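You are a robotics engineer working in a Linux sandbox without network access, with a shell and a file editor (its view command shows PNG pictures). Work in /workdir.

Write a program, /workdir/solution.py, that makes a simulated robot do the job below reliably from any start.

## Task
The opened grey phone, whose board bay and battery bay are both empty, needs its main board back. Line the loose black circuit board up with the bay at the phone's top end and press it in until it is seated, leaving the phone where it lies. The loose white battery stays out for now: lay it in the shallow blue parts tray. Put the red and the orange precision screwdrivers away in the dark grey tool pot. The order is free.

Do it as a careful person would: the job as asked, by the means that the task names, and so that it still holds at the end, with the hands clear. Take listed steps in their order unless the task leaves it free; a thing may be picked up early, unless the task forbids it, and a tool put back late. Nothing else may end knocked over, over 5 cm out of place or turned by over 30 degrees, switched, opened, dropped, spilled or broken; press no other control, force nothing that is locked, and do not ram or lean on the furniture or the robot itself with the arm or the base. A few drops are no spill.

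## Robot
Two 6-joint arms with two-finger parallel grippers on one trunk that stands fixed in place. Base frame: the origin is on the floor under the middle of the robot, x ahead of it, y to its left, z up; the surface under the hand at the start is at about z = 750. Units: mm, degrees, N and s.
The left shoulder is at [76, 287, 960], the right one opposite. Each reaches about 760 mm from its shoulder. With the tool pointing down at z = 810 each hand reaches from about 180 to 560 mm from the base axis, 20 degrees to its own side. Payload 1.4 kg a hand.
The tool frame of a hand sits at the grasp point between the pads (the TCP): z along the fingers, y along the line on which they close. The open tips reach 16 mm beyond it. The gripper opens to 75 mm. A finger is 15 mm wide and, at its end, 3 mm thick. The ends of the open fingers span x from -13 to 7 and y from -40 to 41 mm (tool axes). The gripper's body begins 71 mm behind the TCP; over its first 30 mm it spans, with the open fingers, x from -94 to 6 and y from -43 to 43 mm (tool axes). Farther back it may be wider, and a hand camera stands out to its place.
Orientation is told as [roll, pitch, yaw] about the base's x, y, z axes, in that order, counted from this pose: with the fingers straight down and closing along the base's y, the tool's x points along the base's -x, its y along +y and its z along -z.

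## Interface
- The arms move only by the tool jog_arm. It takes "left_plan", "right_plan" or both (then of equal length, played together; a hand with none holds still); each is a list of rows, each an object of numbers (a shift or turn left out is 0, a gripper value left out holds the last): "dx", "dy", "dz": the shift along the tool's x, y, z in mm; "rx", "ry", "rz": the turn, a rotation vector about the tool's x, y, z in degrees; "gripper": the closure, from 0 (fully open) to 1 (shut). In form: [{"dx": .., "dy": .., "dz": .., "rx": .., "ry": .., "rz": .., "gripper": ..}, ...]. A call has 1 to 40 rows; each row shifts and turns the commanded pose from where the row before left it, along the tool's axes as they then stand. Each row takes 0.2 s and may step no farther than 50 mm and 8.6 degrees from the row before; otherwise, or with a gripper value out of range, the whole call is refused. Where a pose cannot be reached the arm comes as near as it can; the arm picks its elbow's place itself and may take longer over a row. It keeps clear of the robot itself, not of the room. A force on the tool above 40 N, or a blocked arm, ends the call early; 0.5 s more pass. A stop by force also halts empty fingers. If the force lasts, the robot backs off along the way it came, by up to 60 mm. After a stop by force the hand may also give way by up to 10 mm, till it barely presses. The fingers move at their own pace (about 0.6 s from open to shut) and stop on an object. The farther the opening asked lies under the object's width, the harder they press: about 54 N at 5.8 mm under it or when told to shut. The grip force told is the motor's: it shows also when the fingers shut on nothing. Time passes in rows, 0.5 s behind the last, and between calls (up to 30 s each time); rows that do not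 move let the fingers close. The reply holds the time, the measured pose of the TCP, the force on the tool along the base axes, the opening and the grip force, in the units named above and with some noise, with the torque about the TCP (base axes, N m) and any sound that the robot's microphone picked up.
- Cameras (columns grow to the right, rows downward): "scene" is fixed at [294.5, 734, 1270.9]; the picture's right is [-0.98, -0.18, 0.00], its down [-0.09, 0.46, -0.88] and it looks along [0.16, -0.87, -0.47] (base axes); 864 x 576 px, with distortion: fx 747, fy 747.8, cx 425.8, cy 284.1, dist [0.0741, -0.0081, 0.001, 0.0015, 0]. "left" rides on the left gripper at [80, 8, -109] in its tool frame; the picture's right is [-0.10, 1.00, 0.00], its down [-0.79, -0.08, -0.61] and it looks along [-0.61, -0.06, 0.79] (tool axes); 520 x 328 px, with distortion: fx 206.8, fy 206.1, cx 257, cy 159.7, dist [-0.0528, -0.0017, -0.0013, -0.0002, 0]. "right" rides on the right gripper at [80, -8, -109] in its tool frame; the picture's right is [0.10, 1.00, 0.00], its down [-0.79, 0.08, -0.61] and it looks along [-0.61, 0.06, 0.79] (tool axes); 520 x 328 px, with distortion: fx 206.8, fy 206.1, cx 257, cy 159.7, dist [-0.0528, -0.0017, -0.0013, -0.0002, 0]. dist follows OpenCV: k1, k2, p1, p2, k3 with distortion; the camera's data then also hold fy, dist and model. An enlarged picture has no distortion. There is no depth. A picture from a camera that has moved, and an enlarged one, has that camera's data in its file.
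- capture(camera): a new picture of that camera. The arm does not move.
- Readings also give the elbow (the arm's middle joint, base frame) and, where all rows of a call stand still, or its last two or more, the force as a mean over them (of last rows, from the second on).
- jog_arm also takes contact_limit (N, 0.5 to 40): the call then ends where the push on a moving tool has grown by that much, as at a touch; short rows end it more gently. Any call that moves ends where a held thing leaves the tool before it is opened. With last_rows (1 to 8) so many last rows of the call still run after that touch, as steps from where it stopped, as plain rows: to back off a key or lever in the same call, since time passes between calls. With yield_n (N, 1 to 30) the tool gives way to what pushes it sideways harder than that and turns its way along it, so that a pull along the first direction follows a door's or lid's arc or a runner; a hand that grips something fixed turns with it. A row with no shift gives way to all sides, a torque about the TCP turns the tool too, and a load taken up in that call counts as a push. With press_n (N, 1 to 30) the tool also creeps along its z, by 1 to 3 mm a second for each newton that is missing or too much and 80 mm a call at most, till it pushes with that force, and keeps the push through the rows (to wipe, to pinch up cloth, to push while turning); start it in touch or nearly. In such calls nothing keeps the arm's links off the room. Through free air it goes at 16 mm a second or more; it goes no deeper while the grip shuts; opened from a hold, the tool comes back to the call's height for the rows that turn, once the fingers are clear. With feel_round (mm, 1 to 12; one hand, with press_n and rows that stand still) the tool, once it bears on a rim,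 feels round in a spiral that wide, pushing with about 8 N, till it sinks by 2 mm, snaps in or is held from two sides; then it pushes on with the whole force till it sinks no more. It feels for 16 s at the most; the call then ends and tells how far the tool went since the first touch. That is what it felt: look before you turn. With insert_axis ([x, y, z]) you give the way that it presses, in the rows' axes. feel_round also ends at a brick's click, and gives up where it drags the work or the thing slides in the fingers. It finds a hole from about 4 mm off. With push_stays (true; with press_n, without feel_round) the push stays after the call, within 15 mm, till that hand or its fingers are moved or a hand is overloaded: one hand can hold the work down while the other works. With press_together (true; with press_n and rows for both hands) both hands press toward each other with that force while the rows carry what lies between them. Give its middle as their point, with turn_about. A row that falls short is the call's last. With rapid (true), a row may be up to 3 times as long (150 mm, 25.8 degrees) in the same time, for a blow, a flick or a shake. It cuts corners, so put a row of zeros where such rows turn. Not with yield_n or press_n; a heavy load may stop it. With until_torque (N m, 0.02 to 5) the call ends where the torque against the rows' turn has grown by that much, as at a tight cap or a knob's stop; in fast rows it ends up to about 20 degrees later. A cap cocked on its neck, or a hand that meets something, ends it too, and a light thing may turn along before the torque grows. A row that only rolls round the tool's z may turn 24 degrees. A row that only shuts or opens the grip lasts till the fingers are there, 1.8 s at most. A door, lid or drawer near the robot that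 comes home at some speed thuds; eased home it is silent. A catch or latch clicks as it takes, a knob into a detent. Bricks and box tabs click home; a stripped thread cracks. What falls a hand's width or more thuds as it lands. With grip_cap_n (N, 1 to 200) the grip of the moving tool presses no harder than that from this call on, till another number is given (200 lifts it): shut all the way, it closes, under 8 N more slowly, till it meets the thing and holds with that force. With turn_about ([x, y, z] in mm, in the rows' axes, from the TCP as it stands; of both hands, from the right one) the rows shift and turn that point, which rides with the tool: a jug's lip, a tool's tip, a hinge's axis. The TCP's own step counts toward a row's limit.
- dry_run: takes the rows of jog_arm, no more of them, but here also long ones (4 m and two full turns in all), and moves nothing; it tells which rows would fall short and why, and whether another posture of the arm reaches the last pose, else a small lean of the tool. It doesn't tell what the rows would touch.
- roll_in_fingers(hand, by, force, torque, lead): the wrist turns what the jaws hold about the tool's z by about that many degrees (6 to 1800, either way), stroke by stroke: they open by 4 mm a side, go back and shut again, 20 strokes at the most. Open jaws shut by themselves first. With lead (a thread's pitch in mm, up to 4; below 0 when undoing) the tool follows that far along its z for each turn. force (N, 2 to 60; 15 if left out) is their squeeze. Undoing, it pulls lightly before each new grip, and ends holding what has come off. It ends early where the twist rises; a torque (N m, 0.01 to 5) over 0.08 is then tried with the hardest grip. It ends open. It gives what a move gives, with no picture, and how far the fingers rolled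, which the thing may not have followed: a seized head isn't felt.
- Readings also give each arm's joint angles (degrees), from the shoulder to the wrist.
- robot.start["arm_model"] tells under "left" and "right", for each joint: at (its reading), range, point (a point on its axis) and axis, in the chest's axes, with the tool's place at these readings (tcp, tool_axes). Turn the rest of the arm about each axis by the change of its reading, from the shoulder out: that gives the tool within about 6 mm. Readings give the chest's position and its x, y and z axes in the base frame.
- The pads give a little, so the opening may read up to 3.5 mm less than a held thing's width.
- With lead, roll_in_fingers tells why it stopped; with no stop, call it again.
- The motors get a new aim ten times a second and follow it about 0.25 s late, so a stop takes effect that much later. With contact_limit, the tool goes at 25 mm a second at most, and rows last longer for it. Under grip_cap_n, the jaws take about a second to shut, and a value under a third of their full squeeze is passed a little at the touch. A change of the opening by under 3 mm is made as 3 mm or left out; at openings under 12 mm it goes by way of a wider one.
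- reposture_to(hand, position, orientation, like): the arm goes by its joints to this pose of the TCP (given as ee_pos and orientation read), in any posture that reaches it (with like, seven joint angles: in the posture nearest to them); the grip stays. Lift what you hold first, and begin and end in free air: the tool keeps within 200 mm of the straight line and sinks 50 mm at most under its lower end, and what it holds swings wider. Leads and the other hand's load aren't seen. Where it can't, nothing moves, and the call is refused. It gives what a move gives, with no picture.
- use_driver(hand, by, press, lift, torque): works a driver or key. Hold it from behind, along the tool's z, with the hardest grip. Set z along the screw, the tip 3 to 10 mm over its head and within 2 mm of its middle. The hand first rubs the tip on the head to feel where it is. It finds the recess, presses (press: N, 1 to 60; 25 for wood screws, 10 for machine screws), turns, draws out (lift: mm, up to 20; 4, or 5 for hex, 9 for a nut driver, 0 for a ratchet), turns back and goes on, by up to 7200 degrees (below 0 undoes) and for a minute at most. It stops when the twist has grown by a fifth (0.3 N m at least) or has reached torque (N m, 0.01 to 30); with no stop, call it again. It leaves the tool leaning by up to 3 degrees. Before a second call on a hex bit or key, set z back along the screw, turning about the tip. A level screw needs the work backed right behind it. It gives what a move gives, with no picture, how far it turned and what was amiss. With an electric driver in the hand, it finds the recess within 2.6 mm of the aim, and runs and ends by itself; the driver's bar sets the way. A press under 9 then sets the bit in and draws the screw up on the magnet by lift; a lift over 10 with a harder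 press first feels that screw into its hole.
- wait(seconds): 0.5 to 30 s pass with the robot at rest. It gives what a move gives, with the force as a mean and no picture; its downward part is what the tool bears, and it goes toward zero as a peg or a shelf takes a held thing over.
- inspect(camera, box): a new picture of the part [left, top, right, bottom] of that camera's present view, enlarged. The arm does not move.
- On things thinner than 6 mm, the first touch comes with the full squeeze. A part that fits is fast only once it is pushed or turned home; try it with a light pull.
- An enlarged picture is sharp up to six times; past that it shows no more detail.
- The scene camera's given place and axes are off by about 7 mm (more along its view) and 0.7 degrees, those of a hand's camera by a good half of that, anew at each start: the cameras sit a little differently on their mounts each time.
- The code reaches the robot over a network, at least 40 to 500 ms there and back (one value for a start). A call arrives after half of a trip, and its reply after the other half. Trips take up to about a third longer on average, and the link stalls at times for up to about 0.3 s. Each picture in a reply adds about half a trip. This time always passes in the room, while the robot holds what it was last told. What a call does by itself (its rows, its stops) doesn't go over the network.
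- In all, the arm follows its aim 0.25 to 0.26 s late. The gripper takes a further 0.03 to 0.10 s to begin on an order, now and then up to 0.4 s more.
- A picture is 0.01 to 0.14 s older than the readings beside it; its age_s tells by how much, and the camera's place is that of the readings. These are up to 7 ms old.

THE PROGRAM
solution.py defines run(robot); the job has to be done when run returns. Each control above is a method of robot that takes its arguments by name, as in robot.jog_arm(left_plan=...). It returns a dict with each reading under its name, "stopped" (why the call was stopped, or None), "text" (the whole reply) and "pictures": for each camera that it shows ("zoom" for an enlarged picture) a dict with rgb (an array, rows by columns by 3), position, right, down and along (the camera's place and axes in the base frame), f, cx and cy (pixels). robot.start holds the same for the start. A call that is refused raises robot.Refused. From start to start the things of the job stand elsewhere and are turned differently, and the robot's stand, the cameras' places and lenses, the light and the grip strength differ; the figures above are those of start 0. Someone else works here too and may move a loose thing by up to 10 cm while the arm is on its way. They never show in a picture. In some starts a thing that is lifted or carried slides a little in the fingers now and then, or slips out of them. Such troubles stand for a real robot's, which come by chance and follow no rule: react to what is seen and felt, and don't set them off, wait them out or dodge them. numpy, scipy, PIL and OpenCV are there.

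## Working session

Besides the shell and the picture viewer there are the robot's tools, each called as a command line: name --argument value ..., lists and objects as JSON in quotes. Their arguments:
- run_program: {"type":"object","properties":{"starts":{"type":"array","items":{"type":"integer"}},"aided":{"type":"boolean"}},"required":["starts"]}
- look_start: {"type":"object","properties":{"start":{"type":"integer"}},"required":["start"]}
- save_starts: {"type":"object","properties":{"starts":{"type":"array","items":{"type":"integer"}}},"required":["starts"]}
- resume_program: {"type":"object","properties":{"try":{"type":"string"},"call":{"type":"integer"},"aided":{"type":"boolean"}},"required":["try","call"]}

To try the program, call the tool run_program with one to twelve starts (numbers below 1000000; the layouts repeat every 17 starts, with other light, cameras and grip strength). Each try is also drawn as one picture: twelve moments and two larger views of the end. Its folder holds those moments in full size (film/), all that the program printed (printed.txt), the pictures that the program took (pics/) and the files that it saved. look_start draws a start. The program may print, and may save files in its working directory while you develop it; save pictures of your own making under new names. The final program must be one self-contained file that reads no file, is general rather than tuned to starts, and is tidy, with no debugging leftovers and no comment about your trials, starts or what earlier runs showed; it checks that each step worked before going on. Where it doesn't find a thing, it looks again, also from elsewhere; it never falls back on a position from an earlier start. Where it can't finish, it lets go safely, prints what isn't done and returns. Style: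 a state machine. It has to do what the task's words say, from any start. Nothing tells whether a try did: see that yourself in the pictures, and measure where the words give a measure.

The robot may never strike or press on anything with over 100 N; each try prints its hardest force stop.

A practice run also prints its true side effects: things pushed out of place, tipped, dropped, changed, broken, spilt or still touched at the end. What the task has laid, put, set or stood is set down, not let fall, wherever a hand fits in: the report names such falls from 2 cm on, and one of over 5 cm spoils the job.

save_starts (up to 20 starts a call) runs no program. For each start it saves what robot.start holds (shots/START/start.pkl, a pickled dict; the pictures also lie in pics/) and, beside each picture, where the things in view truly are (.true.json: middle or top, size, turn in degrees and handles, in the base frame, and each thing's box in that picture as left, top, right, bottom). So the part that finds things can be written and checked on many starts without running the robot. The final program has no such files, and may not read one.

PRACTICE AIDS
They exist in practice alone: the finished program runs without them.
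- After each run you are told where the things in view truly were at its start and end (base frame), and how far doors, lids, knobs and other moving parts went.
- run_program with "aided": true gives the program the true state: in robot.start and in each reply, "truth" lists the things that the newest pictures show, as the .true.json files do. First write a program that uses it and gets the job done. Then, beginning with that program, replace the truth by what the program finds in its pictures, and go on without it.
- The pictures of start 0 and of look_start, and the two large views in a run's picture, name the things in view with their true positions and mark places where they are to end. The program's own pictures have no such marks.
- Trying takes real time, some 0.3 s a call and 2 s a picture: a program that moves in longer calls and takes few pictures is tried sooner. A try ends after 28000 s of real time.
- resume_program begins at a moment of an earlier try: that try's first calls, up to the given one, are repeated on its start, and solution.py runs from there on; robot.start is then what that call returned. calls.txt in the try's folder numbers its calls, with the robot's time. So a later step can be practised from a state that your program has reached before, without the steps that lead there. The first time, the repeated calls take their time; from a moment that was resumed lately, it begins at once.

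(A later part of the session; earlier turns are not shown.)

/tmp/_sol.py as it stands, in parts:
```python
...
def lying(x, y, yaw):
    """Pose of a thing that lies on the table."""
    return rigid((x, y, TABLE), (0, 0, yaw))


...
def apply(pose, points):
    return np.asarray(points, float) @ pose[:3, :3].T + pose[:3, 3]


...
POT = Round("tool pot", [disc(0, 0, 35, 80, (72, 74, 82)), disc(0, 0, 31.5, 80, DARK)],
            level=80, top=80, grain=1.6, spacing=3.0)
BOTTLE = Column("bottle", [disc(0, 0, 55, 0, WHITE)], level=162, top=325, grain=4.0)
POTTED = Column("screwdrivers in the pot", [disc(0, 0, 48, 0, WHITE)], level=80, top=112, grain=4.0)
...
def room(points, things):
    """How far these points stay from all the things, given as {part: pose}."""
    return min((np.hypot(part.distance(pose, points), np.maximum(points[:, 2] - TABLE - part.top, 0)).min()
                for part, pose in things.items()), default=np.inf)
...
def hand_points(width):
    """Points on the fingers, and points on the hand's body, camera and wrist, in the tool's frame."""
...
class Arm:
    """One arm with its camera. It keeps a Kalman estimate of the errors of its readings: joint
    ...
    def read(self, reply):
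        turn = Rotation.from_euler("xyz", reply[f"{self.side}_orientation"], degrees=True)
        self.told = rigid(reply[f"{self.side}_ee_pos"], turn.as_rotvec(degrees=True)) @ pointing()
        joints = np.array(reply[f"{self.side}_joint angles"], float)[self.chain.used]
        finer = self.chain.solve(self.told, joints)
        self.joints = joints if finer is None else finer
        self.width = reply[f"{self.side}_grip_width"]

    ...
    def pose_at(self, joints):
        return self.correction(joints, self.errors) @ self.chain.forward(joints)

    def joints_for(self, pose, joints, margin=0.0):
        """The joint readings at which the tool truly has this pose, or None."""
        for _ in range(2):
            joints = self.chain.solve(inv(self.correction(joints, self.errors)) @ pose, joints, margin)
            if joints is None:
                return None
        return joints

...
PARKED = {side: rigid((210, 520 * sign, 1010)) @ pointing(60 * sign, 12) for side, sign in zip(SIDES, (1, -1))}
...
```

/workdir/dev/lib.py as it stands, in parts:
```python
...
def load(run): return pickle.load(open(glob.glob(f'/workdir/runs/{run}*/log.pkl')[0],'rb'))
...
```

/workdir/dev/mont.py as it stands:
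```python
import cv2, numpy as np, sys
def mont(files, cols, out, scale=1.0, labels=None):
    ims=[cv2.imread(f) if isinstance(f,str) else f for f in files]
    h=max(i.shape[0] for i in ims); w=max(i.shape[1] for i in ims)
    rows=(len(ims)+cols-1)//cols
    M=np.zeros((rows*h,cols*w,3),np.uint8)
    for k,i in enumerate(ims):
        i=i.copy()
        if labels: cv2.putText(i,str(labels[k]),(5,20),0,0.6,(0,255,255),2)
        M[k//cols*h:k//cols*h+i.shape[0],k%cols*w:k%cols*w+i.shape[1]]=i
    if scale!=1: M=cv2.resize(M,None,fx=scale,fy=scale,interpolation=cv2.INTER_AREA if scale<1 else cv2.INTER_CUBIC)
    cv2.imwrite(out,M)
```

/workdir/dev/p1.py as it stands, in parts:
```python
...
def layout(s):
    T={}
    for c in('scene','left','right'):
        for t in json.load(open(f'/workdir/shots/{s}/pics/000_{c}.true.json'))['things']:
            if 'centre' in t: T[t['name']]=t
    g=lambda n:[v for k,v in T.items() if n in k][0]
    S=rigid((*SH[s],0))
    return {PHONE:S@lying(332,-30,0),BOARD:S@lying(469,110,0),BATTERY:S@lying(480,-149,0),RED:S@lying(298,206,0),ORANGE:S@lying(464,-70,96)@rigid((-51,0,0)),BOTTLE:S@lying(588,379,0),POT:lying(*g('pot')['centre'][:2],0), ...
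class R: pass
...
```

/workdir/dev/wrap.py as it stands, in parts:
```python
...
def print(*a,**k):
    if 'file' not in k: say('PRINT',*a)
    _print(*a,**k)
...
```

```bash
cd /workdir; cat dev/src/30_vision.py; cat dev/wrap.py; cat dev/inj.py
```

```text
# ---------------------------------------------------------------- pictures

class Picture:
    """A picture with its lens. `pose` is the camera's; `hidden` marks what the hand covers."""

    def __init__(self, data):
        self.rgb = np.asarray(data["rgb"], np.float32)
        self.focal = np.array([data["f"], data.get("fy", data["f"])], float)
        self.centre = np.array([data["cx"], data["cy"]], float)
        self.dist = np.array(data.get("dist", np.zeros(5)), float)
        self.pose = from_axes(data["position"], [data[k] for k in ("right", "down", "along")])
        self.hidden = np.zeros(self.rgb.shape[:2], np.uint8)
        self.size = np.array(self.hidden.shape[::-1])

    def pixels(self, points):
        """Pixels of points given in the camera's frame."""
        flat = np.clip(points[..., :2] / np.maximum(points[..., 2:], 1.0), -1.8, 1.8)
        x, y, r2 = flat[..., 0], flat[..., 1], (flat ** 2).sum(-1)
        k1, k2, p1, p2, k3 = self.dist
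        gain = 1 + r2 * (k1 + r2 * (k2 + r2 * k3))
        bent = np.stack([x * gain + 2 * p1 * x * y + p2 * (r2 + 2 * x * x),
                         y * gain + p1 * (r2 + 2 * y * y) + 2 * p2 * x * y], -1)
        return bent * self.focal + self.centre

    def project(self, points):
        return self.pixels(apply(inv(self.pose), points))

    def shows(self, pixels, border=2):
        inside = ((pixels >= border) & (pixels < self.size - border)).all(-1)
        cells = np.where(inside[..., None], pixels, 0).astype(int)
        return inside & (self.hidden[cells[..., 1], cells[..., 0]] == 0)

    def box(self, pixels):
        """The part of the view, of the view's own shape, that holds these pixels."""
        half = np.clip((np.ptp(pixels, axis=0) / self.size).max(), 1 / 6, 0.9) * self.size / 2
        middle = np.clip((pixels.min(0) + pixels.max(0)) / 2, half, self.size - half)
        return [int(round(edge)) for edge in np.r_[middle - half, middle + half]]

    def hide(self, points):
        """Marks the hull of points, given in the camera's frame, as covered."""
        hull = cv2.convexHull(np.round(self.pixels(points)).astype(np.int32))
        cv2.fillConvexPoly(self.hidden, hull, 1)

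    def covered_by(self, points):
        """A copy in which the hull of these points of the base frame is hidden too."""
        other = copy.copy(self)
        other.hidden = self.hidden.copy()
        if len(points):
            other.hide(apply(inv(self.pose), points))
        return other

    def sample(self, pixels, rgb=None):
        return cv2.remap(self.rgb if rgb is None else rgb, pixels.astype(np.float32), None,
                         cv2.INTER_LINEAR, borderMode=cv2.BORDER_REPLICATE)

    def plan(self, centre, radius, grain, height):
        """The level plane at this height seen from above (rows along x), and where it shows."""
        ticks = np.arange(-int(radius / grain), int(radius / grain) + 1) * grain
        x, y = np.meshgrid(centre[0] + ticks, centre[1] + ticks, indexing="ij")
        pixels = self.project(np.stack([x, y, np.full_like(x, TABLE + height)], -1))
        detail = grain * self.focal[0] / norm(self.pose[:3, 3] - (*centre, TABLE + height))
        rgb = cv2.GaussianBlur(self.rgb, (0, 0), max(0.5, 0.5 * detail))
        return self.sample(pixels, rgb), self.shows(pixels)

    def on_level(self, pixels, height):
        """Where the rays of these pixels meet a level plane."""
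        lens = np.array([[self.focal[0], 0, self.centre[0]], [0, self.focal[1], self.centre[1]], [0, 0, 1]])
        flat = cv2.undistortPoints(np.array(pixels, float).reshape(-1, 1, 2), lens, self.dist)[:, 0]
        rays = np.c_[flat, np.ones(len(flat))] @ self.pose[:3, :3].T
        return self.pose[:3, 3] + rays * (TABLE + height - self.pose[2, 3]) / np.minimum(rays[:, 2:], -0.01)


def peaks(scores, count, spread):
    """The highest places of a score map, at least `spread` cells apart."""
    scores = scores.copy()
    for _ in range(count):
        row, column = np.unravel_index(np.argmax(scores), scores.shape)
        yield float(scores[row, column]), row, column
        cv2.circle(scores, (int(column), int(row)), int(spread), -1.0, -1)


def match(part, picture, centre, radius, grain, yaws, count=1):
    """The best (score, pose) for a part whose middle lies within `radius` of `centre`. Where
    several are asked for, their middles have to show. Stretches allow for a wrong camera tilt."""
    rgb, shown = picture.plan(centre, radius + part.radius + part.MARGIN + 2, grain, part.level)
    if shown.sum() < 50:
        return []
    rgb[~shown] = np.median(rgb[shown], axis=0)
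    plan, model = part.features(rgb, grain), part.template(grain)
    plan[~shown] = model.mean((0, 1))
    model -= model.mean((0, 1))
    size, cells = plan.shape[0], model.shape[0] * model.shape[1]
    middle = (size - 1) / 2
    best, best_yaw = np.full((size, size), -1, np.float32), np.zeros((size, size), np.float32)
    away = (centre - picture.pose[:2, 3])[::-1] / norm(centre - picture.pose[:2, 3])
    for yaw, stretch in itertools.product(yaws, part.STRETCHES):
        shape = rigid(turn=(0, 0, yaw))[:2, :2] @ (stretch * (np.eye(2) + (stretch - 1) * np.outer(away, away)))
        spin = np.c_[shape, middle * (1 - shape.sum(1))]
        turned = cv2.warpAffine(plan, spin, (size, size), borderMode=cv2.BORDER_REPLICATE)
        product = cv2.matchTemplate(turned, model, cv2.TM_CCORR)
        sums, squares = (cv2.boxFilter(image, -1, model.shape[1::-1], anchor=(0, 0), normalize=False)
                         [:product.shape[0], :product.shape[1]] for image in (turned, turned ** 2))
        spread = np.atleast_3d(squares - sums ** 2 / cells).sum(-1)
        score = 2 * product / (spread + (model ** 2).sum())
        spin[:, 2] -= (np.array(model.shape[1::-1]) - 1) / 2
        score = cv2.warpAffine(score, spin, (size, size), borderValue=-1,
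                               flags=cv2.INTER_LINEAR | cv2.WARP_INVERSE_MAP)
        best_yaw[score > best] = yaw
        best = np.maximum(best, score)
    if count > 1:
        best[~shown] = -1
    return [(score, lying(centre[0] + (row - middle) * grain, centre[1] + (column - middle) * grain,
                          best_yaw[row, column]) @ rigid((*-part.middle, 0)))
            for score, row, column in peaks(best, count, part.radius / grain)]


def find_edges(picture, pixels, normals, steps, reach):
    """How far along its normal each edge truly lies, and whether it was found."""
    ticks = np.arange(-np.ceil(reach) - 2, np.ceil(reach) + 2.1, 0.5)
    probes = pixels[:, None] + ticks[:, None] * normals[:, None]
    sideways = normals[:, None, ::-1] * (1, -1)
    rgb = sum(picture.sample(probes + k * sideways) for k in (-1.2, 0, 1.2)) / 3
    level = cv2.blur(rgb.mean(-1), (13, 1)) + 14
    rgb = cv2.GaussianBlur(rgb, (7, 1), 1.2)
    size = norm(steps, axis=1, keepdims=True)
    fall = np.einsum("ntc,nc->nt", (rgb[:, :-4] - rgb[:, 4:]) @ COLOUR_AXES.T, steps / size) / level[:, 2:-2]
    ticks, inner = ticks[3:-3], fall[:, 1:-1]
    crest = (inner >= fall[:, :-2]) & (inner >= fall[:, 2:])
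    merit = crest * np.minimum(inner, size) * (1 - 0.5 * (ticks / (reach + 1)) ** 2)
    rows, at = np.arange(len(pixels)), merit.argmax(1)
    before, top, after = (fall[rows, at + k] for k in range(3))
    shift = 0.25 * (before - after) / np.minimum(before - 2 * top + after, -1e-6)
    found = crest[rows, at] & (top > np.maximum(0.12 * size[:, 0], 0.025))
    return ticks[at] + np.clip(shift, -0.5, 0.5), found


@dataclass
class Fit:
    values: np.ndarray
    covariance: np.ndarray
    support: float
    shown: float

    def sound(self, least):
        return self.support > least and self.shown > 0.25


def fit_contour(picture, contour, place, covariance, reach):
    """Fits the values v of place(v), the thing's pose in the camera's frame, to the picture's
    edges. `covariance` is that of v beforehand. Strong edges are first sought within `reach` mm;
    faint ones join once the fit is close."""
    weight = np.linalg.cholesky(inv(covariance)).T
    values = np.zeros(len(covariance))
    scale = picture.focal[0] / np.median(apply(place(values), contour.points)[:, 2])
    strong = norm(contour.steps, axis=1) > 0.2
    for span in np.geomspace(max(reach * scale, 2.5), 2.0, 7):
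        pose = place(values)
        pixels = picture.pixels(apply(pose, contour.points))
        way = picture.pixels(apply(pose, contour.points + 0.3 * contour.along)) - pixels
        normals = way[:, ::-1] * (-1, 1) / np.maximum(norm(way, axis=1, keepdims=True), 1e-9)
        shown = picture.shows(pixels)
        offsets, found = find_edges(picture, pixels, normals, contour.steps, span)
        use = shown & found & (strong | (span < max(1.3 * scale, 3.1)))
        if use.sum() < 12:
            return Fit(values, covariance, 0.0, float(shown.mean()))
        targets = pixels[use] + offsets[use, None] * normals[use]
        noise = max(0.6, (contour.slack - 0.35) * scale) * np.sqrt(max(use.sum() / 40, 1))

        def misses(v):
            return ((picture.pixels(apply(place(v), contour.points[use])) - targets) * normals[use]).sum(1)

        def residuals(v):
            miss = misses(v)
            return np.r_[miss / np.sqrt(1 + (3 * miss / span) ** 2) / noise, weight @ v]

        result = least_squares(residuals, values, x_scale=np.sqrt(np.diag(covariance)), max_nfev=8)
        values = result.x
    close = np.abs(misses(values)) < max(1.2, contour.slack * scale)
    return Fit(values, inv(result.jac.T @ result.jac), close.sum() / shown.sum(), float(shown.mean()))


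def pinpoint(part, picture, guesses, radius, yaws, spread, least):
    """Finds a part that is off the table, near one of the guesses, in all six freedoms; None if it
    isn't there."""
    best = None
    for guess in guesses:
        frame = guess @ inv(lying(0, 0, 0))
        local = copy.copy(picture)
        local.pose = inv(frame) @ picture.pose
        for _, pose in match(part, local, part.middle, radius, 0.6 * part.grain, yaws):
            fit = fit_contour(local, part.contour, lambda v: inv(local.pose) @ pose @ rigid(v[:3], v[3:]),
                              np.diag(np.square(spread)), 4)
            if fit.sound(least):
                best, least = frame @ pose @ rigid(fit.values[:3], fit.values[3:]), fit.support + 0.04
    return best


def find_propped(part, picture, flat):
    """Finds a part that seems to lie at `flat`, but may lie higher or lean on something."""
    ray, spread = part.centre(flat) - picture.pose[:3, 3], (3, 3, 4, 6, 6, 4)
    props = ((2, 0, 0), (8, 0, 0), (16, 0, 0), (9, 14, 0), (9, -14, 0), (9, 0, 14), (9, 0, -14))
    guesses = [rigid(ray * height / ray[2]) @ flat @ rigid(turn=(*tilt, 0)) for height, *tilt in props]
    pose = pinpoint(part, picture, guesses, 8, (-4, 0, 4), spread, 0.5)
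    return pose if pose is None else pinpoint(part, picture, [pose], 4, (0,), spread, 0.5)


def strip(driver, picture, pose):
    """The picture along a screwdriver's axis, equally far past both ends of its handle: the x of
    the rows, the y of the columns, where the handle is, and what shows."""
    x, y = driver.HANDLE[[0, -1], 0].mean() + np.arange(-64, 64.1, 0.5), np.arange(-12, 12.1, 0.5)
    pixels = picture.project(apply(pose, np.stack(np.broadcast_arrays(x[:, None], y, driver.level), -1)))
    rgb = picture.sample(pixels, cv2.GaussianBlur(picture.rgb, (0, 0), 0.8))
    ground = cv2.blur(np.median(rgb.mean(-1), axis=1)[:, None], (1, 7))
    rgb_lit = rgb * np.clip(70 / (ground[..., None] + 2), 1, 4)
    along, alike = driver.tint(rgb_lit)
    shown = picture.shows(pixels)
    along *= alike & shown
    deep, chroma = along > max(0.3, 0.6 * np.percentile(along, 98)), np.ptp(rgb, axis=-1)
    glints = (along > 0.25) & (chroma > 0.8 * np.median(chroma[deep])) if deep.any() else deep
    mask = cv2.morphologyEx(np.uint8(deep | glints), cv2.MORPH_CLOSE, np.ones((5, 7)))
    _, labels = cv2.connectedComponents(cv2.morphologyEx(mask, cv2.MORPH_OPEN, np.ones((17, 1))))
    areas = np.bincount(labels.ravel(), labels.ravel() > 0)
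    handle, redness = areas[labels] > max(100, 0.4 * areas.max()), tones(rgb_lit)[..., 1]
    yellowish = handle.any() and np.median(redness[handle]) - np.median(redness) / 3 < 0.265
    return x, y, handle & (not yellowish), shown


def trace(driver, picture, pose):
    """Corrects a screwdriver's pose by its handle's axis and visible ends; None if it isn't there."""
    start, end = driver.HANDLE[[0, -1], 0]
    for _ in range(3):
        x, y, handle, shown = strip(driver, picture, pose)
        widths = handle.sum(1) / 2
        rows = np.flatnonzero(widths >= 2)
        whole = rows[shown[rows][:, np.abs(y) < 5].all(1)]
        if len(whole) < 36:
            return None
        middles = handle[whole] @ y / (2 * widths[whole])
        slope, offset = np.polyfit(x[whole], middles, 1)
        shifts = [x[row] - place for row, way, place in ((rows[0], -4, start), (rows[-1], 4, end))
                  if 0 <= row + way < len(x) and shown[row + way, np.abs(y) < 3].all()]
        if not shifts:
            return None
        pose = pose @ rigid((0, offset, 0), (0, 0, heading((1, slope)))) @ rigid((np.mean(shifts), 0, 0))
    straight = np.std(middles - slope * x[whole] - offset) < 0.75 and 3 < np.median(widths[whole]) < 12
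    unbroken = np.mean(((widths >= 2) | ~shown[:, np.abs(y) < 3].all(1))[rows[0]:rows[-1]]) > 0.75
    return pose if straight and unbroken and -22 < shifts[-1] - shifts[0] < 12 else None


def right_way_round(driver, picture, pose, guess):
    """The pose or its reverse, by the handle's waist and taper; where they don't show, by `guess`."""
    x, y, handle, shown = strip(driver, picture, pose)
    radii, model = handle.sum(1) / 4, np.interp(x, *driver.HANDLE.T)
    known = shown[:, np.abs(y) < 5].all(1) & (np.abs(x - x.mean()) < 27.5)
    uneven = (model - model[::-1]) * known * known[::-1]
    likeness = (radii - radii[::-1]) @ uneven / max(uneven @ uneven, 5) + 0.3 * pose[:3, 0] @ guess[:3, 0]
    return pose if likeness > 0 else pose @ rigid((2 * x.mean(), 0, 0), (0, 0, 180))


def rim_support(picture, pose, spread):
    """The share of the pot's rim that a fit from this pose finds."""
    return fit_contour(picture, POT.contour, lambda v: inv(picture.pose) @ pose @ rigid(v[:3], (*v[3:], 0)),
                       np.diag(np.square(spread)), POT.REACH).support


def on_rim(picture, pose):
    """The pose near this one from which a fit doesn't mix up the two edges of the pot's rim."""
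    starts = [pose @ rigid((x, y, 0)) for x, y in ((0, 0), (2.5, 0), (-2.5, 0), (0, 2.5), (0, -2.5))]
    return max(starts, key=lambda start: rim_support(picture, start, (15, 15, 4, 1.5, 1.5)))


def find_pot(picture, near):
    """The pot's pose in a picture of the fixed camera, up to 12 cm from `near`, or None."""
    return next((pose for score, pose in match(POT, picture, near[:2, 3], 120, POT.grain, POT.YAWS, 2)
                 if score > POT.LIKELY and rim_support(picture, pose, (20, 20, 10, 1, 1)) > 0.58), None)


def find_bottle(picture):
    """The bottle's pose, by the green band on its blue label, or None."""
    colours = tones(cv2.GaussianBlur(picture.rgb, (0, 0), 0.7))
    cold = (colours[..., 1] < -0.3) & (picture.hidden == 0)
    near_blue = cv2.dilate(np.uint8(cold & (colours[..., 2] < -0.45)), np.ones((7, 7))) > 0
    _, labels = cv2.connectedComponents(np.uint8(cold & (colours[..., 2] > -0.1)))
    for label, seam in Counter(labels[near_blue & (labels > 0)]).most_common(3):
        band = picture.on_level(np.argwhere(labels == label)[:, ::-1], BOTTLE.level)[:, :2]
        away = np.median(band, axis=0) - picture.pose[:2, 3]
        width = np.ptp(band @ (away[::-1] * (1, -1))) / norm(away)
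        if seam > 15 and 45 < width < 120:
            return lying(*(np.median(band, axis=0) + 36 * away / norm(away)), 0)
    return None


# ---------------------------------------------------------------- DEV ONLY
import pickle, time, traceback, os, functools
LOG=[]
np.set_printoptions(precision=1,suppress=True,linewidth=170)
_f=open('dev.txt','w')
def say(*a): print('%3d'%len(LOG),*a,file=_f); _f.flush()
def P(T): return 'None' if T is None else '[%.1f %.1f %.1f | %.1f %.1f %.1f]'%(*T[:3,3],*turn_of(T))
def PT(T): return '[%.1f %.1f %.1f | %.1f %.1f %.1f]'%(*T[:3,3],*Rotation.from_matrix((T@pointing())[:3,:3]).as_euler('xyz',degrees=True))
class Logged:
    def __init__(s,r): s._r=r; s.start=r.start; s.Refused=r.Refused; LOG.append(('start',{},r.start))
    def __getattr__(s,n):
        def f(**k):
            r=getattr(s._r,n)(**k); LOG.append((n,dict(k),r))
            extra=[l for l in r['text'].split('\n') if n=='jog_arm' and not l.startswith(('left','right','chest','clock','stops so'))]
            extra+=[l[:150] for l in r['text'].split('\n') if 'out of reach' in l and n=='jog_arm']
            if extra: say('   !!',extra, r.get(JOB[0].arm.side+'_wrist_force'))
            return r
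        return f
JOB=[None]
TN={BOARD:'black main',PHONE:'grey phone',BATTERY:'white phone',TRAY:'tray',RED:'red prec',ORANGE:'orange prec',POT:'pot',BOTTLE:'bottle'}
def truth(name):
    for _,_,r in LOG[::-1]:
        for t in r.get('truth',[]):
            if name in t['name'] and 'centre' in t and 'goal' not in t['name'] and 'key' not in t['name']: return t
def err(part,pose):
    t=truth(TN[part])
    if t is None or pose is None: return ''
    return 'err %s true %s y%d t%d'%(part.centre(pose)[:2]-t['centre'][:2],[int(v) for v in t['centre']],t['yaw'],t['tilt'])
LAST={}
def _hook(owner,name,after=None,before=None):
    g=owner if isinstance(owner,dict) else None
    f=g[name] if g else getattr(owner,name)
    @functools.wraps(f)
    def w(*a,**k):
        if before: before(*a,**k)
        r=f(*a,**k)
        if after: after(r,*a,**k)
        return r
    if g: g[name]=w
    else: setattr(owner,name,w)
def _pic(r,arm,*a,**k): LOG[-1][1].update(pose=r.pose,hidden=np.packbits(r.hidden),tool=arm.pose)
_hook(Arm,'picture',_pic); _hook(Arm,'enlarged',_pic)
def _dev(r,arm,pic): [e[1].update(pose=r.pose) for e in LOG[-1:] if e[2].get('pictures') and len(r.rgb)==len(list(e[2]['pictures'].values())[0]['rgb'])]
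_hook(Arm,'develop',_dev)
def _m(r,part,pic,c,rad,*a,**k):
    LAST['m']=r[0][0] if r else -1
    if rad>125: say('   wide',part.name,' '.join('%.2f(%d,%d)'%(s,*part.centre(p)[:2]) for s,p in r))
_hook(globals(),'match',_m)
_hook(globals(),'fit_contour',lambda r,pic,c,pl,cov,*a,**k:LAST.update(f='sup %.2f sh %.2f'%(r.support,r.shown)+(' X%.0f'%(r.values[:16]@np.linalg.solve(cov[:16,:16],r.values[:16])) if len(cov)>16 else '')))
def _s(r,job,part,guess,*a,**k):
    LOG[-1][1].update(thing=part.name,found=job.where.get(part) if r else None,guess=guess)
    say('  sight',job.arm.side[0],part.name,'OK' if r else 'NO','m %.2f'%LAST.get('m',0),LAST.get('f'),(P(job.where[part])+err(part,job.where[part])) if r else part.centre(guess))
_hook(Job,'sight',_s,lambda *a,**k:LAST.clear())
_hook(globals(),'find_bottle',lambda r,*a:say('  bottle',P(r),err(BOTTLE,r)))
_hook(globals(),'find_pot',lambda r,*a:(LOG[-1][1].update(thing=POT.name,found=r,guess=a[1]),say('  scenepot',r is not None,'m %.2f'%LAST.get('m',0),LAST.get('f'),err(POT,r))))
_hook(Arm,'find_fingers',lambda r,a:say('  fingers',LAST['f'],a.errors[6:9]))
def _h(r,job):
    LOG[-1][1].update(thing=job.part.name,found=job.arm.pose@job.held)
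    say('  hand',r,'m %.2f'%LAST.get('m',0),LAST.get('f'),'w',job.arm.width,P(job.plan.grasp.tool(np.eye(4))@job.held),err(job.part,job.arm.pose@job.held))
_hook(Job,'look_in_hand',_h)
def _b(r,job,g):
    LOG[-1][1].update(thing=BOARD.name,found=job.where[PHONE]@r,phone=job.where[PHONE]); t=truth('black main'); p=truth('opened grey')
    say('  bay',P(r),LAST.get('f'),'ph',LAST.get('ph'),t and (np.subtract(t['centre'],p['centre'])-(50,0,0),t['yaw']-p['yaw'],t['tilt'],t['foot_top_z']))
_hook(Job,'look_at_bay',_b)
_hook(Arm,'measure',lambda r,*a,**k:LAST.update(ph=LAST['f']))
_hook(globals(),'make_plan',lambda p,*a:say('  plan',p and (p.arm.side,p.grasp,P(p.stop))))
_hook(globals(),'shows_in_pot',lambda r,*a:say('  shows',r))
_hook(Job,'handle_shows',lambda r,job:say('  handle_shows',r))
_hook(globals(),'drag_plan',lambda r,*a:say('  drag',r[0],PT(r[1])))
_hook(Job,'touch_down',lambda r,job,pose:say('  touch',(job.arm.pose-pose)[:3,3],LOG[-1][2][job.arm.side+'_wrist_force']))
_hook(Job,'release',None,lambda job,s:say('  release',PT(job.arm.pose),job.arm.width))
for _n in 'survey locate approach take lay_nearer fetch line_up check_bay visit_home press lay_in_tray check_tray stand_in_pot check_pot recover finish'.split():
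    _hook(Job,_n,None,lambda job,_n=_n:(JOB.__setitem__(0,job),say(_n.upper(),job.part and job.part.name)))
_print=print
def print(*a,**k):
    if 'file' not in k: say('PRINT',*a)
    _print(*a,**k)
_run=run
def run(robot):
    try: _run(Logged(robot))
    except Exception: say(traceback.format_exc()); _print('CRASH',traceback.format_exc()[-400:])
    finally: pickle.dump(LOG,open('log.pkl','wb'))


# ---------------------------------------------------------------- DEV ONLY: own test faults
_rng=[None]; _used=set()
KINDS=dict(B=['offset','high','far'],T=['rim','rim','way'],D=['beside','look','way'])
KINDS=dict(B=[],T=['way'],D=['beside'])
_kind={}
def _drop(job,what):
    say('PRINT INJECT',what,job.part.name); _used.add(job.part)
    job.arm.play([{"gripper": float(np.clip(1-(job.arm.width+12)/WIDEST,0,1))},{},{}])
    job.arm.astray=True
    raise Setback('injected')
def _due(job,kind):
    if _rng[0] is None:
        _rng[0]=np.random.default_rng(int(abs(sum(job.robot.start['left_ee_pos'])+7*sum(job.robot.start['right_ee_pos']))*10))
        for p,k in ((BOARD,'B'),(BATTERY,'T'),(RED,'D'),(ORANGE,'D')): _kind[p]=_rng[0].choice(KINDS[k]) if KINDS[k] else None
    return job.held is not None and job.part not in _used and _kind[job.part]==kind
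def _dir(r): a=_rng[0].uniform(0,2*np.pi); return np.array([r*np.cos(a),r*np.sin(a),0])
def _shift(job,d,yaw=0):
    p=job.arm.pose; c=rigid(p[:3,3]); job.arm.move(rigid(d)@c@rigid(turn=(0,0,yaw))@inv(c)@p)
_rel=Job.release
def _release(job,spare):
    if job.part is BOARD and spare==11 and _due(job,'offset'):
        d=_dir(_rng[0].uniform(3,7))+(0,0,2); y=_rng[0].uniform(-4,4); _shift(job,d,y); _used.add(BOARD); say('PRINT INJECT offset',d,y)
    _rel(job,spare)
Job.release=_release
_bay=Job.look_at_bay
def _look(job,g):
    if _due(job,'high'): d=_dir(_rng[0].uniform(5,15)); _shift(job,d,_rng[0].uniform(-8,8)); _drop(job,('high',d))
    if _due(job,'far'): d=_dir(_rng[0].uniform(20,45)); _shift(job,d,_rng[0].uniform(-15,15)); _drop(job,('far',d))
    return _bay(job,g)
Job.look_at_bay=_look
_lay=Job.lay
def _l(job,pose):
    if job.part is BATTERY and job.plan.stop is None and _due(job,'rim'):
        d=_dir(_rng[0].uniform(20,45)); _shift(job,d-(0,0,10)); _drop(job,('rim',d))
    _lay(job,pose)
Job.lay=_l
_go=Job.go
def _g(job,arm,pose):
    if _due(job,'way'):
        p=between(arm.pose,pose,_rng[0].uniform(0.3,0.8)); p[2,3]=max(p[2,3],arm.pose[2,3]+25)
        try: _go(job,arm,p)
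        except Setback: pass
        else: _drop(job,'way')
    _go(job,arm,pose)
Job.go=_g
_hand=Job.look_in_hand
def _hh(job):
    if job.part in DRIVERS and job.arm.pose[2,3]>TABLE+90:
        if _due(job,'look'): _drop(job,'look')
        if _due(job,'beside'):
            a=into_pot(job.arm,job.held,job.things())[0]; d=-job.arm.outward(a)*_rng[0].uniform(45,70)+_dir(15)
            job.go(job.arm,rigid(d)@a); _drop(job,('beside',d))
    return _hand(job)
Job.look_in_hand=_hh
```

```bash
cd /workdir; cat dev/lib.py dev/ed.py dev/p1.py dev/s.py dev/f1.py; grep -n "no clear way" runs/029_start204/dev.txt | head -3; grep -v "wide\|scenepot" runs/029_start204/dev.txt | sed -n '60,110p' | cut -c1-200
```

```text
import glob, pickle, sys, time, os
sys.path.insert(0,'/workdir/dev')
from mont import mont
_src=''.join(open(f).read() for f in sorted(glob.glob('/workdir/dev/src/*.py')))
open('/tmp/_sol.py','w').write(_src)
exec(compile(_src,'/tmp/_sol.py','exec'))
np.set_printoptions(precision=2,suppress=True,linewidth=170)
def load(run): return pickle.load(open(glob.glob(f'/workdir/runs/{run}*/log.pkl')[0],'rb'))
def draw(pic,pts,col=(0,255,0),im=None,sc=1):
    if im is None:
        im=np.ascontiguousarray(np.clip(pic.rgb,0,255).astype(np.uint8)[:,:,::-1])
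        if sc!=1: im=cv2.resize(im,None,fx=sc,fy=sc,interpolation=cv2.INTER_CUBIC)
    for u in pts:
        if np.isfinite(u).all() and abs(u).max()<5000: cv2.circle(im,tuple(np.round(((u+0.5)*sc-0.5)*16).astype(int)),10,col,-1,cv2.LINE_AA,4)
    return im
NAMES={'black main':BOARD,'grey phone':PHONE,'white phone':BATTERY,'tray':TRAY,'red prec':RED,'orange prec':ORANGE,'pot':POT}
PARTS={p.name:p for p in (BOARD,PHONE,BATTERY,TRAY,RED,ORANGE,POT)}
def picof(entry):
    n,k,r=entry; d=list(r['pictures'].values())[0]; pic=Picture(d)
    if 'pose' in k: pic.pose=k['pose']; pic.hidden=np.unpackbits(k['hidden'])[:pic.hidden.size].reshape(pic.hidden.shape)
    return pic
def edit(p,*pairs):
    p='/workdir/dev/'+p; s=open(p).read()
    for a,b in pairs:
        assert s.count(a)==1,(s.count(a),a)
        s=s.replace(a,b)
    open(p,'w').write(s)
from lib import *
import json
SH={0:(0,0),1:(0,50),2:(50,50),3:(-50,100),4:(150,50),5:(-50,50),6:(50,0),7:(-50,100),8:(0,-50),9:(-50,-50),10:(100,0),11:(50,100),12:(0,-50),13:(50,0),14:(0,0),15:(-50,0),16:(0,50)}
def layout(s):
    T={}
    for c in('scene','left','right'):
        for t in json.load(open(f'/workdir/shots/{s}/pics/000_{c}.true.json'))['things']:
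            if 'centre' in t: T[t['name']]=t
    g=lambda n:[v for k,v in T.items() if n in k][0]
    S=rigid((*SH[s],0))
    return {PHONE:S@lying(332,-30,0),BOARD:S@lying(469,110,0),BATTERY:S@lying(480,-149,0),RED:S@lying(298,206,0),ORANGE:S@lying(464,-70,96)@rigid((-51,0,0)),BOTTLE:S@lying(588,379,0),POT:lying(*g('pot')['centre'][:2],0),TRAY:lying(*g('tray')['centre'][:2],g('tray')['yaw'])}
class R: pass
if __name__=='__main__':
  for s in range(17):
    r=R(); r.start=pickle.load(open(f'/workdir/shots/{s}/start.pkl','rb'))
    A=[Arm(r,h) for h in SIDES]; W=layout(s); table=[c[:2] for p,v in W.items() if p is not BOTTLE for c in apply(v,p.corners())]; out=[]; t0=time.time()
    for part in HOMES:
        p=make_plan(A,part,W,table)
        o='None' if p is None else '%s a%d y%d l%d r%d'%(p.arm.side[0],p.grasp.along,p.grasp.yaw,p.grasp.lean,p.grasp.roll)
        if p and p.stop is not None: o+=' stop(%d,%d,%d)'%(*part.centre(p.stop)[:2],yaw_of(p.stop))
        elif p and part in DRIVERS:
            held=inv(replace(p.grasp,roll=0).tool(np.eye(4))); ps=into_pot(p.arm,held,without(W,part)); T=ps[-1]
            o+=' pot(yaw %d lean %d low %d)'%(heading(T[:3,2])-heading(W[POT][:3,3]-p.arm.shoulder),np.degrees(np.arccos(-T[2,2])),apply(T@held,[(0,0,4.5),(102,0,4.5)])[:,2].min()-757)
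        out.append(o); W.pop(part)
    print(s,' | '.join(out),'%.1fs'%(time.time()-t0))
import sys,glob,re
AB={'main board':'B','red screwdriver':'R','orange screwdriver':'O','battery':'T'}
for d in sorted(glob.glob(f'/workdir/runs/{sys.argv[1]}*')):
    out=[];last=None
    for l in open(d+'/dev.txt'):
        m=re.match(r' *(\d+) ([A-Z_]{4,}) ?(.*)',l)
        if m and m[2]=='PRINT': out.append('\n   %s PRINT %s\n   '%(m[1],m[3][:110]))
        elif m:
            if m[2] in('SURVEY','LOCATE') and AB.get(m[3])==last: continue
            if AB.get(m[3])!=last: last=AB.get(m[3]); out.append('| %s@%s:'%(last,m[1]))
            if m[2]!='LOCATE': out.append({'APPROACH':'a','TAKE':'t','LINE_UP':'lu','CHECK_BAY':'cb','PRESS':'p','STAND_IN_POT':'pot','CHECK_POT':'cp','LAY_NEARER':'ln','LAY_IN_TRAY':'tray','CHECK_TRAY':'ct'}.get(m[2],m[2]))
        elif '!!' in l and 'snap' not in l and 'stopped' not in l: out.append('<%s>'%l.strip()[:70])
        elif 'snap' in l: out.append('snap%.0f'%float(l.split(',')[-1].strip(' ]\n')))
        elif re.search('hand False',l): out.append('(h-)')
        elif re.search(' shows False|handle_shows True',l): out.append('(%s)'%l.strip())
        elif re.search(' sight .* NO',l) and last: out.append('n')
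        elif 'handle_shows' in l: pass
        elif 'Traceback' in l or 'Error' in l: out.append(l)
    print(d.split('/')[-1],' '.join(out))
from lib import *
L=load(sys.argv[1]); side=sys.argv[4]
for i in range(int(sys.argv[2]),int(sys.argv[3])+1):
    n,k,r=L[i-1]
    if side+'_ee_pos' not in r: print(i,n); continue
    rows=k.get(side+'_plan',[]); tot={q:round(sum(x.get(q,0) for x in rows),1) for q in ('dx','dy','dz','rx','ry','rz')}
    T=[(t['centre'],t['tilt']) for t in r.get('truth',[]) if sys.argv[5] in t['name'] and 'centre' in t]
    print(i,n,len(rows),list(tot.values()),r[side+'_ee_pos'],r[side+'_orientation'],r[side+'_wrist_force'],T[:1],r[side+'_joint angles'])
90:128 PRINT approach: there is no clear way
92:130 PRINT recover: there is no clear way
96:130 PRINT approach: there is no clear way
113   sight l tool pot OK m 0.56 sup 0.82 sh 1.00 X0 [550.7 212.3 750.0 | 0.0 0.0 -1.1]err [ 1.7 -5.7] true [549, 218, 790] y36 t0
114   hand True m 0.56 sup 0.82 sh 1.00 X0 w 5.5 [0.5 0.4 -0.0 | 0.0 -0.0 -0.1] err [ 4.4 -5.2] true [488, 140, 892] y32 t64
119   handle_shows False
119   release [554.7 208.3 837.4 | 0.5 -65.4 1.2] 5.5
122 CHECK_POT red screwdriver
127   sight l tool pot OK m 0.41 sup 0.85 sh 1.00 X1 [551.5 213.5 750.0 | 0.0 0.0 0.5]err [ 2.5 -4.5] true [549, 218, 790] y36 t0
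128   shows True
128 PRINT the red screwdriver stands in the pot
128 LOCATE orange screwdriver
128 APPROACH orange screwdriver
128   plan ('right', Grasp(cost=0.6400000000000001, along=23.0, yaw=180, lean=0, roll=-8, width=7, opening=24.0, across=0.0, up=0.0), 'None')
128 PRINT approach: there is no clear way
128 RECOVER orange screwdriver
130 PRINT recover: there is no clear way
130 LOCATE orange screwdriver
130 APPROACH orange screwdriver
130   plan ('right', Grasp(cost=0.6400000000000001, along=23.0, yaw=180, lean=0, roll=-8, width=7, opening=24.0, across=0.0, up=0.0), 'None')
130 PRINT approach: there is no clear way
130 RECOVER orange screwdriver
131 PRINT recover: there is no clear way
131 LOCATE orange screwdriver
131 APPROACH orange screwdriver
131   plan ('right', Grasp(cost=0.6400000000000001, along=23.0, yaw=180, lean=0, roll=-8, width=7, opening=24.0, across=0.0, up=0.0), 'None')
131 PRINT approach: there is no clear way
131 RECOVER orange screwdriver
132 PRINT recover: there is no clear way
132 LOCATE orange screwdriver
132 APPROACH orange screwdriver
132   plan ('right', Grasp(cost=0.6400000000000001, along=23.0, yaw=180, lean=0, roll=-8, width=7, opening=24.0, across=0.0, up=0.0), 'None')
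132 PRINT approach: there is no clear way
132 RECOVER orange screwdriver
133 PRINT recover: there is no clear way
133 LOCATE orange screwdriver
133 APPROACH orange screwdriver
133   plan ('right', Grasp(cost=0.6400000000000001, along=23.0, yaw=180, lean=0, roll=-8, width=7, opening=24.0, across=0.0, up=0.0), 'None')
133 PRINT approach: there is no clear way
133 RECOVER orange screwdriver
134 PRINT recover: there is no clear way
134 LOCATE orange screwdriver
134 APPROACH orange screwdriver
134   plan ('right', Grasp(cost=0.6400000000000001, along=23.0, yaw=180, lean=0, roll=-8, width=7, opening=24.0, across=0.0, up=0.0), 'None')
134 PRINT approach: there is no clear way
134 RECOVER orange screwdriver
135 PRINT recover: there is no clear way
135 LOCATE orange screwdriver
135 APPROACH orange screwdriver
135   plan ('right', Grasp(cost=0.6400000000000001, along=23.0, yaw=180, lean=0, roll=-8, width=7, opening=24.0, across=0.0, up=0.0), 'None')
135 PRINT approach: there is no clear way
135 RECOVER orange screwdriver
136 PRINT recover: there is no clear way
136 FINISH orange screwdriver
```

```bash
cd /workdir/dev; cat > q1.py <<'E'
from lib import *
from p1 import layout,R
L=load('029_start204'); r=R(); r.start=L[0][2]
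a=Arm(r,'left'); a.read(L[127][2]); a.width=75
W=layout(0); W[BOTTLE]=lying(594,370,0); W[POT]=lying(551.5,213.5,0); W[POTTED]=W[POT]
body=np.vstack(hand_points(75))
end=a.joints_for(PARKED['left'],a.seed); print(a.joints,end)
for s in np.linspace(0,1,21):
    j=a.joints+s*(end-a.joints); p=apply(a.pose_at(j),body)
    print('%.2f'%s,a.pose_at(j)[:3,3],{k.name[:6]:round(room(p,{k:v}),1) for k,v in W.items() if k.top>50})
print(a.seed, a.chain.range)
E
python3 q1.py
```

```text
Traceback (most recent call last):
  File "/workdir/dev/q1.py", line 4, in <module>
    a=Arm(r,'left'); a.read(L[127][2]); a.width=75
                     ~~~~~~^^^^^^^^^^^
  File "/tmp/_sol.py", line 766, in read
    turn = Rotation.from_euler("xyz", reply[f"{self.side}_orientation"], degrees=True)
                                      ~~~~~^^^^^^^^^^^^^^^^^^^^^^^^^^^^
KeyError: 'left_orientation'
```

```bash
cd /workdir/dev; sed -i "s/a.read(L\[127\]\[2\])/a.read([e[2] for e in L[:128] if 'left_orientation' in e[2]][-1])/" q1.py; python3 q1.py
```

```text
[10.99 50.   46.26 68.93 91.55 -0.59] [-55.84  -2.4   99.22  71.21  90.87   4.06]
0.00 [543.2 211.2 919.2] {'bottle': np.float64(35.0), 'tool p': np.float64(71.3), 'screwd': np.float64(38.9)}
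0.05 [539.03 240.38 928.09] {'bottle': np.float64(5.1), 'tool p': np.float64(80.2), 'screwd': np.float64(47.9)}
0.10 [532.73 268.8  936.6 ] {'bottle': np.float64(0.0), 'tool p': np.float64(88.5), 'screwd': np.float64(56.4)}
0.15 [524.39 296.29 944.72] {'bottle': np.float64(0.0), 'tool p': np.float64(98.2), 'screwd': np.float64(64.8)}
0.20 [514.12 322.68 952.44] {'bottle': np.float64(0.0), 'tool p': np.float64(113.3), 'screwd': np.float64(78.7)}
0.25 [502.02 347.84 959.73] {'bottle': np.float64(0.0), 'tool p': np.float64(132.3), 'screwd': np.float64(98.4)}
0.30 [488.25 371.61 966.59] {'bottle': np.float64(0.0), 'tool p': np.float64(153.4), 'screwd': np.float64(120.8)}
0.35 [472.95 393.88 972.99] {'bottle': np.float64(0.0), 'tool p': np.float64(175.6), 'screwd': np.float64(144.3)}
0.40 [456.26 414.53 978.92] {'bottle': np.float64(0.0), 'tool p': np.float64(198.1), 'screwd': np.float64(167.9)}
0.45 [438.35 433.49 984.37] {'bottle': np.float64(4.8), 'tool p': np.float64(220.6), 'screwd': np.float64(191.3)}
0.50 [419.38 450.67 989.32] {'bottle': np.float64(28.9), 'tool p': np.float64(242.6), 'screwd': np.float64(214.2)}
0.55 [399.54 466.01 993.78] {'bottle': np.float64(55.4), 'tool p': np.float64(264.1), 'screwd': np.float64(236.4)}
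0.60 [378.99 479.47 997.72] {'bottle': np.float64(82.5), 'tool p': np.float64(284.9), 'screwd': np.float64(257.8)}
0.65 [ 357.92  491.02 1001.14] {'bottle': np.float64(109.3), 'tool p': np.float64(304.9), 'screwd': np.float64(278.3)}
0.70 [ 336.49  500.66 1004.03] {'bottle': np.float64(135.5), 'tool p': np.float64(324.0), 'screwd': np.float64(297.9)}
0.75 [ 314.89  508.41 1006.39] {'bottle': np.float64(161.1), 'tool p': np.float64(342.1), 'screwd': np.float64(316.5)}
0.80 [ 293.28  514.27 1008.21] {'bottle': np.float64(185.9), 'tool p': np.float64(359.3), 'screwd': np.float64(334.1)}
0.85 [ 271.83  518.3  1009.48] {'bottle': np.float64(209.8), 'tool p': np.float64(375.3), 'screwd': np.float64(350.6)}
0.90 [ 250.71  520.54 1010.2 ] {'bottle': np.float64(232.8), 'tool p': np.float64(390.4), 'screwd': np.float64(365.9)}
0.95 [ 230.05  521.08 1010.37] {'bottle': np.float64(254.8), 'tool p': np.float64(404.3), 'screwd': np.float64(380.2)}
1.00 [ 210.  520. 1010.] {'bottle': np.float64(275.4), 'tool p': np.float64(417.1), 'screwd': np.float64(393.2)}
[-32.58   5.01  90.25  84.28  90.54 -32.38] [[-148.   68.]
 [ -88.  118.]
 [   2.  175.]
 [ -88.   88.]
 [   2.  178.]
 [-118.  118.]]
```

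```bash
cd /workdir/dev; python3 - <<'E'
import pickle,glob,numpy as np
for f in sorted(glob.glob('/workdir/shots/*/start.pkl'),key=lambda f:int(f.split('/')[-2]))[:24]:
    s=pickle.load(open(f,'rb')); print(f.split('/')[-2],s['left_ee_pos'],s['left_joint angles'],s['right_ee_pos'],s['right_joint angles'])
E
```

```text
0 [249.4, 110.5, 1021.3] [39.0, 6.7, 0.0, 88.0, 85.1, 89.9, 38.8] [253.2, -99.5, 1021.4] [40.0, 8.9, 0.0, 85.6, 85.3, 89.5, 39.8]
1 [278.1, 185.4, 1021.1] [23.7, 3.5, 0.0, 91.6, 84.8, 90.1, 23.5] [254.8, -100.8, 1021.5] [39.9, 8.6, 0.0, 85.7, 85.1, 90.1, 39.9]
2 [295.7, 157.0, 1021.7] [27.3, 9.7, 0.0, 84.5, 85.6, 90.3, 27.1] [256.2, -87.7, 1021.4] [41.4, 12.0, 0.0, 82.0, 86.7, 89.8, 41.2]
3 [283.6, 275.2, 1021.2] [5.5, -0.2, 0.0, 95.4, 84.7, 90.3, 5.5] [397.7, -303.4, 884.5] [-0.3, 26.8, 0.0, 93.3, 59.8, 90.5, -0.2]
4 [248.7, 480.9, 1019.8] [-37.6, 5.1, 0.0, 90.2, 84.3, 90.5, -37.5] [248.7, -110.4, 1020.8] [39.0, 6.8, 0.0, 88.1, 85.1, 89.7, 38.9]
5 [272.3, 190.8, 1021.0] [22.7, 1.8, 0.0, 93.4, 84.6, 89.4, 22.7] [261.7, -80.2, 1021.4] [42.0, 13.3, 0.0, 80.2, 86.3, 90.3, 41.8]
6 [258.2, 465.9, 1018.9] [-34.0, 4.8, 0.0, 90.8, 84.0, 90.7, -33.9] [259.0, -86.4, 1021.8] [41.4, 11.9, 0.0, 81.8, 86.1, 90.1, 41.2]
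7 [320.2, 232.2, 1021.6] [12.3, 8.6, 0.0, 85.8, 84.9, 89.5, 12.3] [398.1, -299.9, 884.5] [0.2, 26.8, 0.0, 93.2, 59.7, 90.4, -0.3]
8 [260.9, 84.9, 1021.3] [41.5, 12.3, 0.0, 81.4, 86.0, 90.4, 41.3] [288.8, -165.0, 1021.6] [26.2, 7.7, 0.0, 86.9, 85.3, 89.7, 26.0]
9 [268.0, 56.1, 1021.2] [44.2, 18.1, 0.0, 74.0, 87.5, 90.3, 44.0] [292.1, -158.8, 1021.3] [26.9, 8.9, 0.0, 85.5, 85.5, 89.6, 26.7]
10 [299.3, 144.7, 1021.2] [28.5, 11.9, 0.0, 82.0, 86.1, 89.7, 28.3] [254.3, -101.0, 1021.2] [40.1, 9.0, 0.0, 85.5, 85.4, 90.3, 39.9]
11 [304.3, 251.9, 1021.0] [9.7, 5.1, 0.0, 89.9, 85.1, 90.4, 9.7] [398.0, -299.6, 884.6] [0.3, 26.8, 0.0, 93.2, 59.8, 90.4, -0.3]
12 [280.2, 437.5, 1019.8] [-27.3, 5.9, 0.0, 89.4, 84.4, 90.5, -26.9] [301.2, -142.0, 1022.5] [28.7, 12.1, 0.0, 81.4, 85.9, 89.4, 28.6]
13 [285.4, 169.7, 1021.2] [25.7, 7.1, 0.0, 87.8, 85.8, 89.8, 25.6] [299.7, -145.8, 1021.5] [28.4, 11.6, 0.0, 82.2, 85.8, 89.7, 28.3]
14 [261.1, 76.9, 1022.0] [42.1, 13.6, 0.0, 79.7, 86.4, 89.6, 42.0] [302.2, -138.5, 1021.5] [29.2, 13.1, 0.0, 80.5, 86.3, 89.6, 29.1]
15 [262.7, 460.2, 1018.9] [-32.7, 4.9, 0.0, 90.6, 84.1, 90.5, -32.6] [300.9, -151.5, 1025.1] [27.6, 10.6, 0.0, 82.6, 85.7, 90.2, 27.6]
16 [321.1, 229.4, 1021.4] [12.9, 9.5, 0.0, 84.8, 85.5, 89.8, 12.9] [260.6, -78.6, 1021.8] [42.0, 13.3, 0.0, 80.1, 86.3, 89.7, 41.9]
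```

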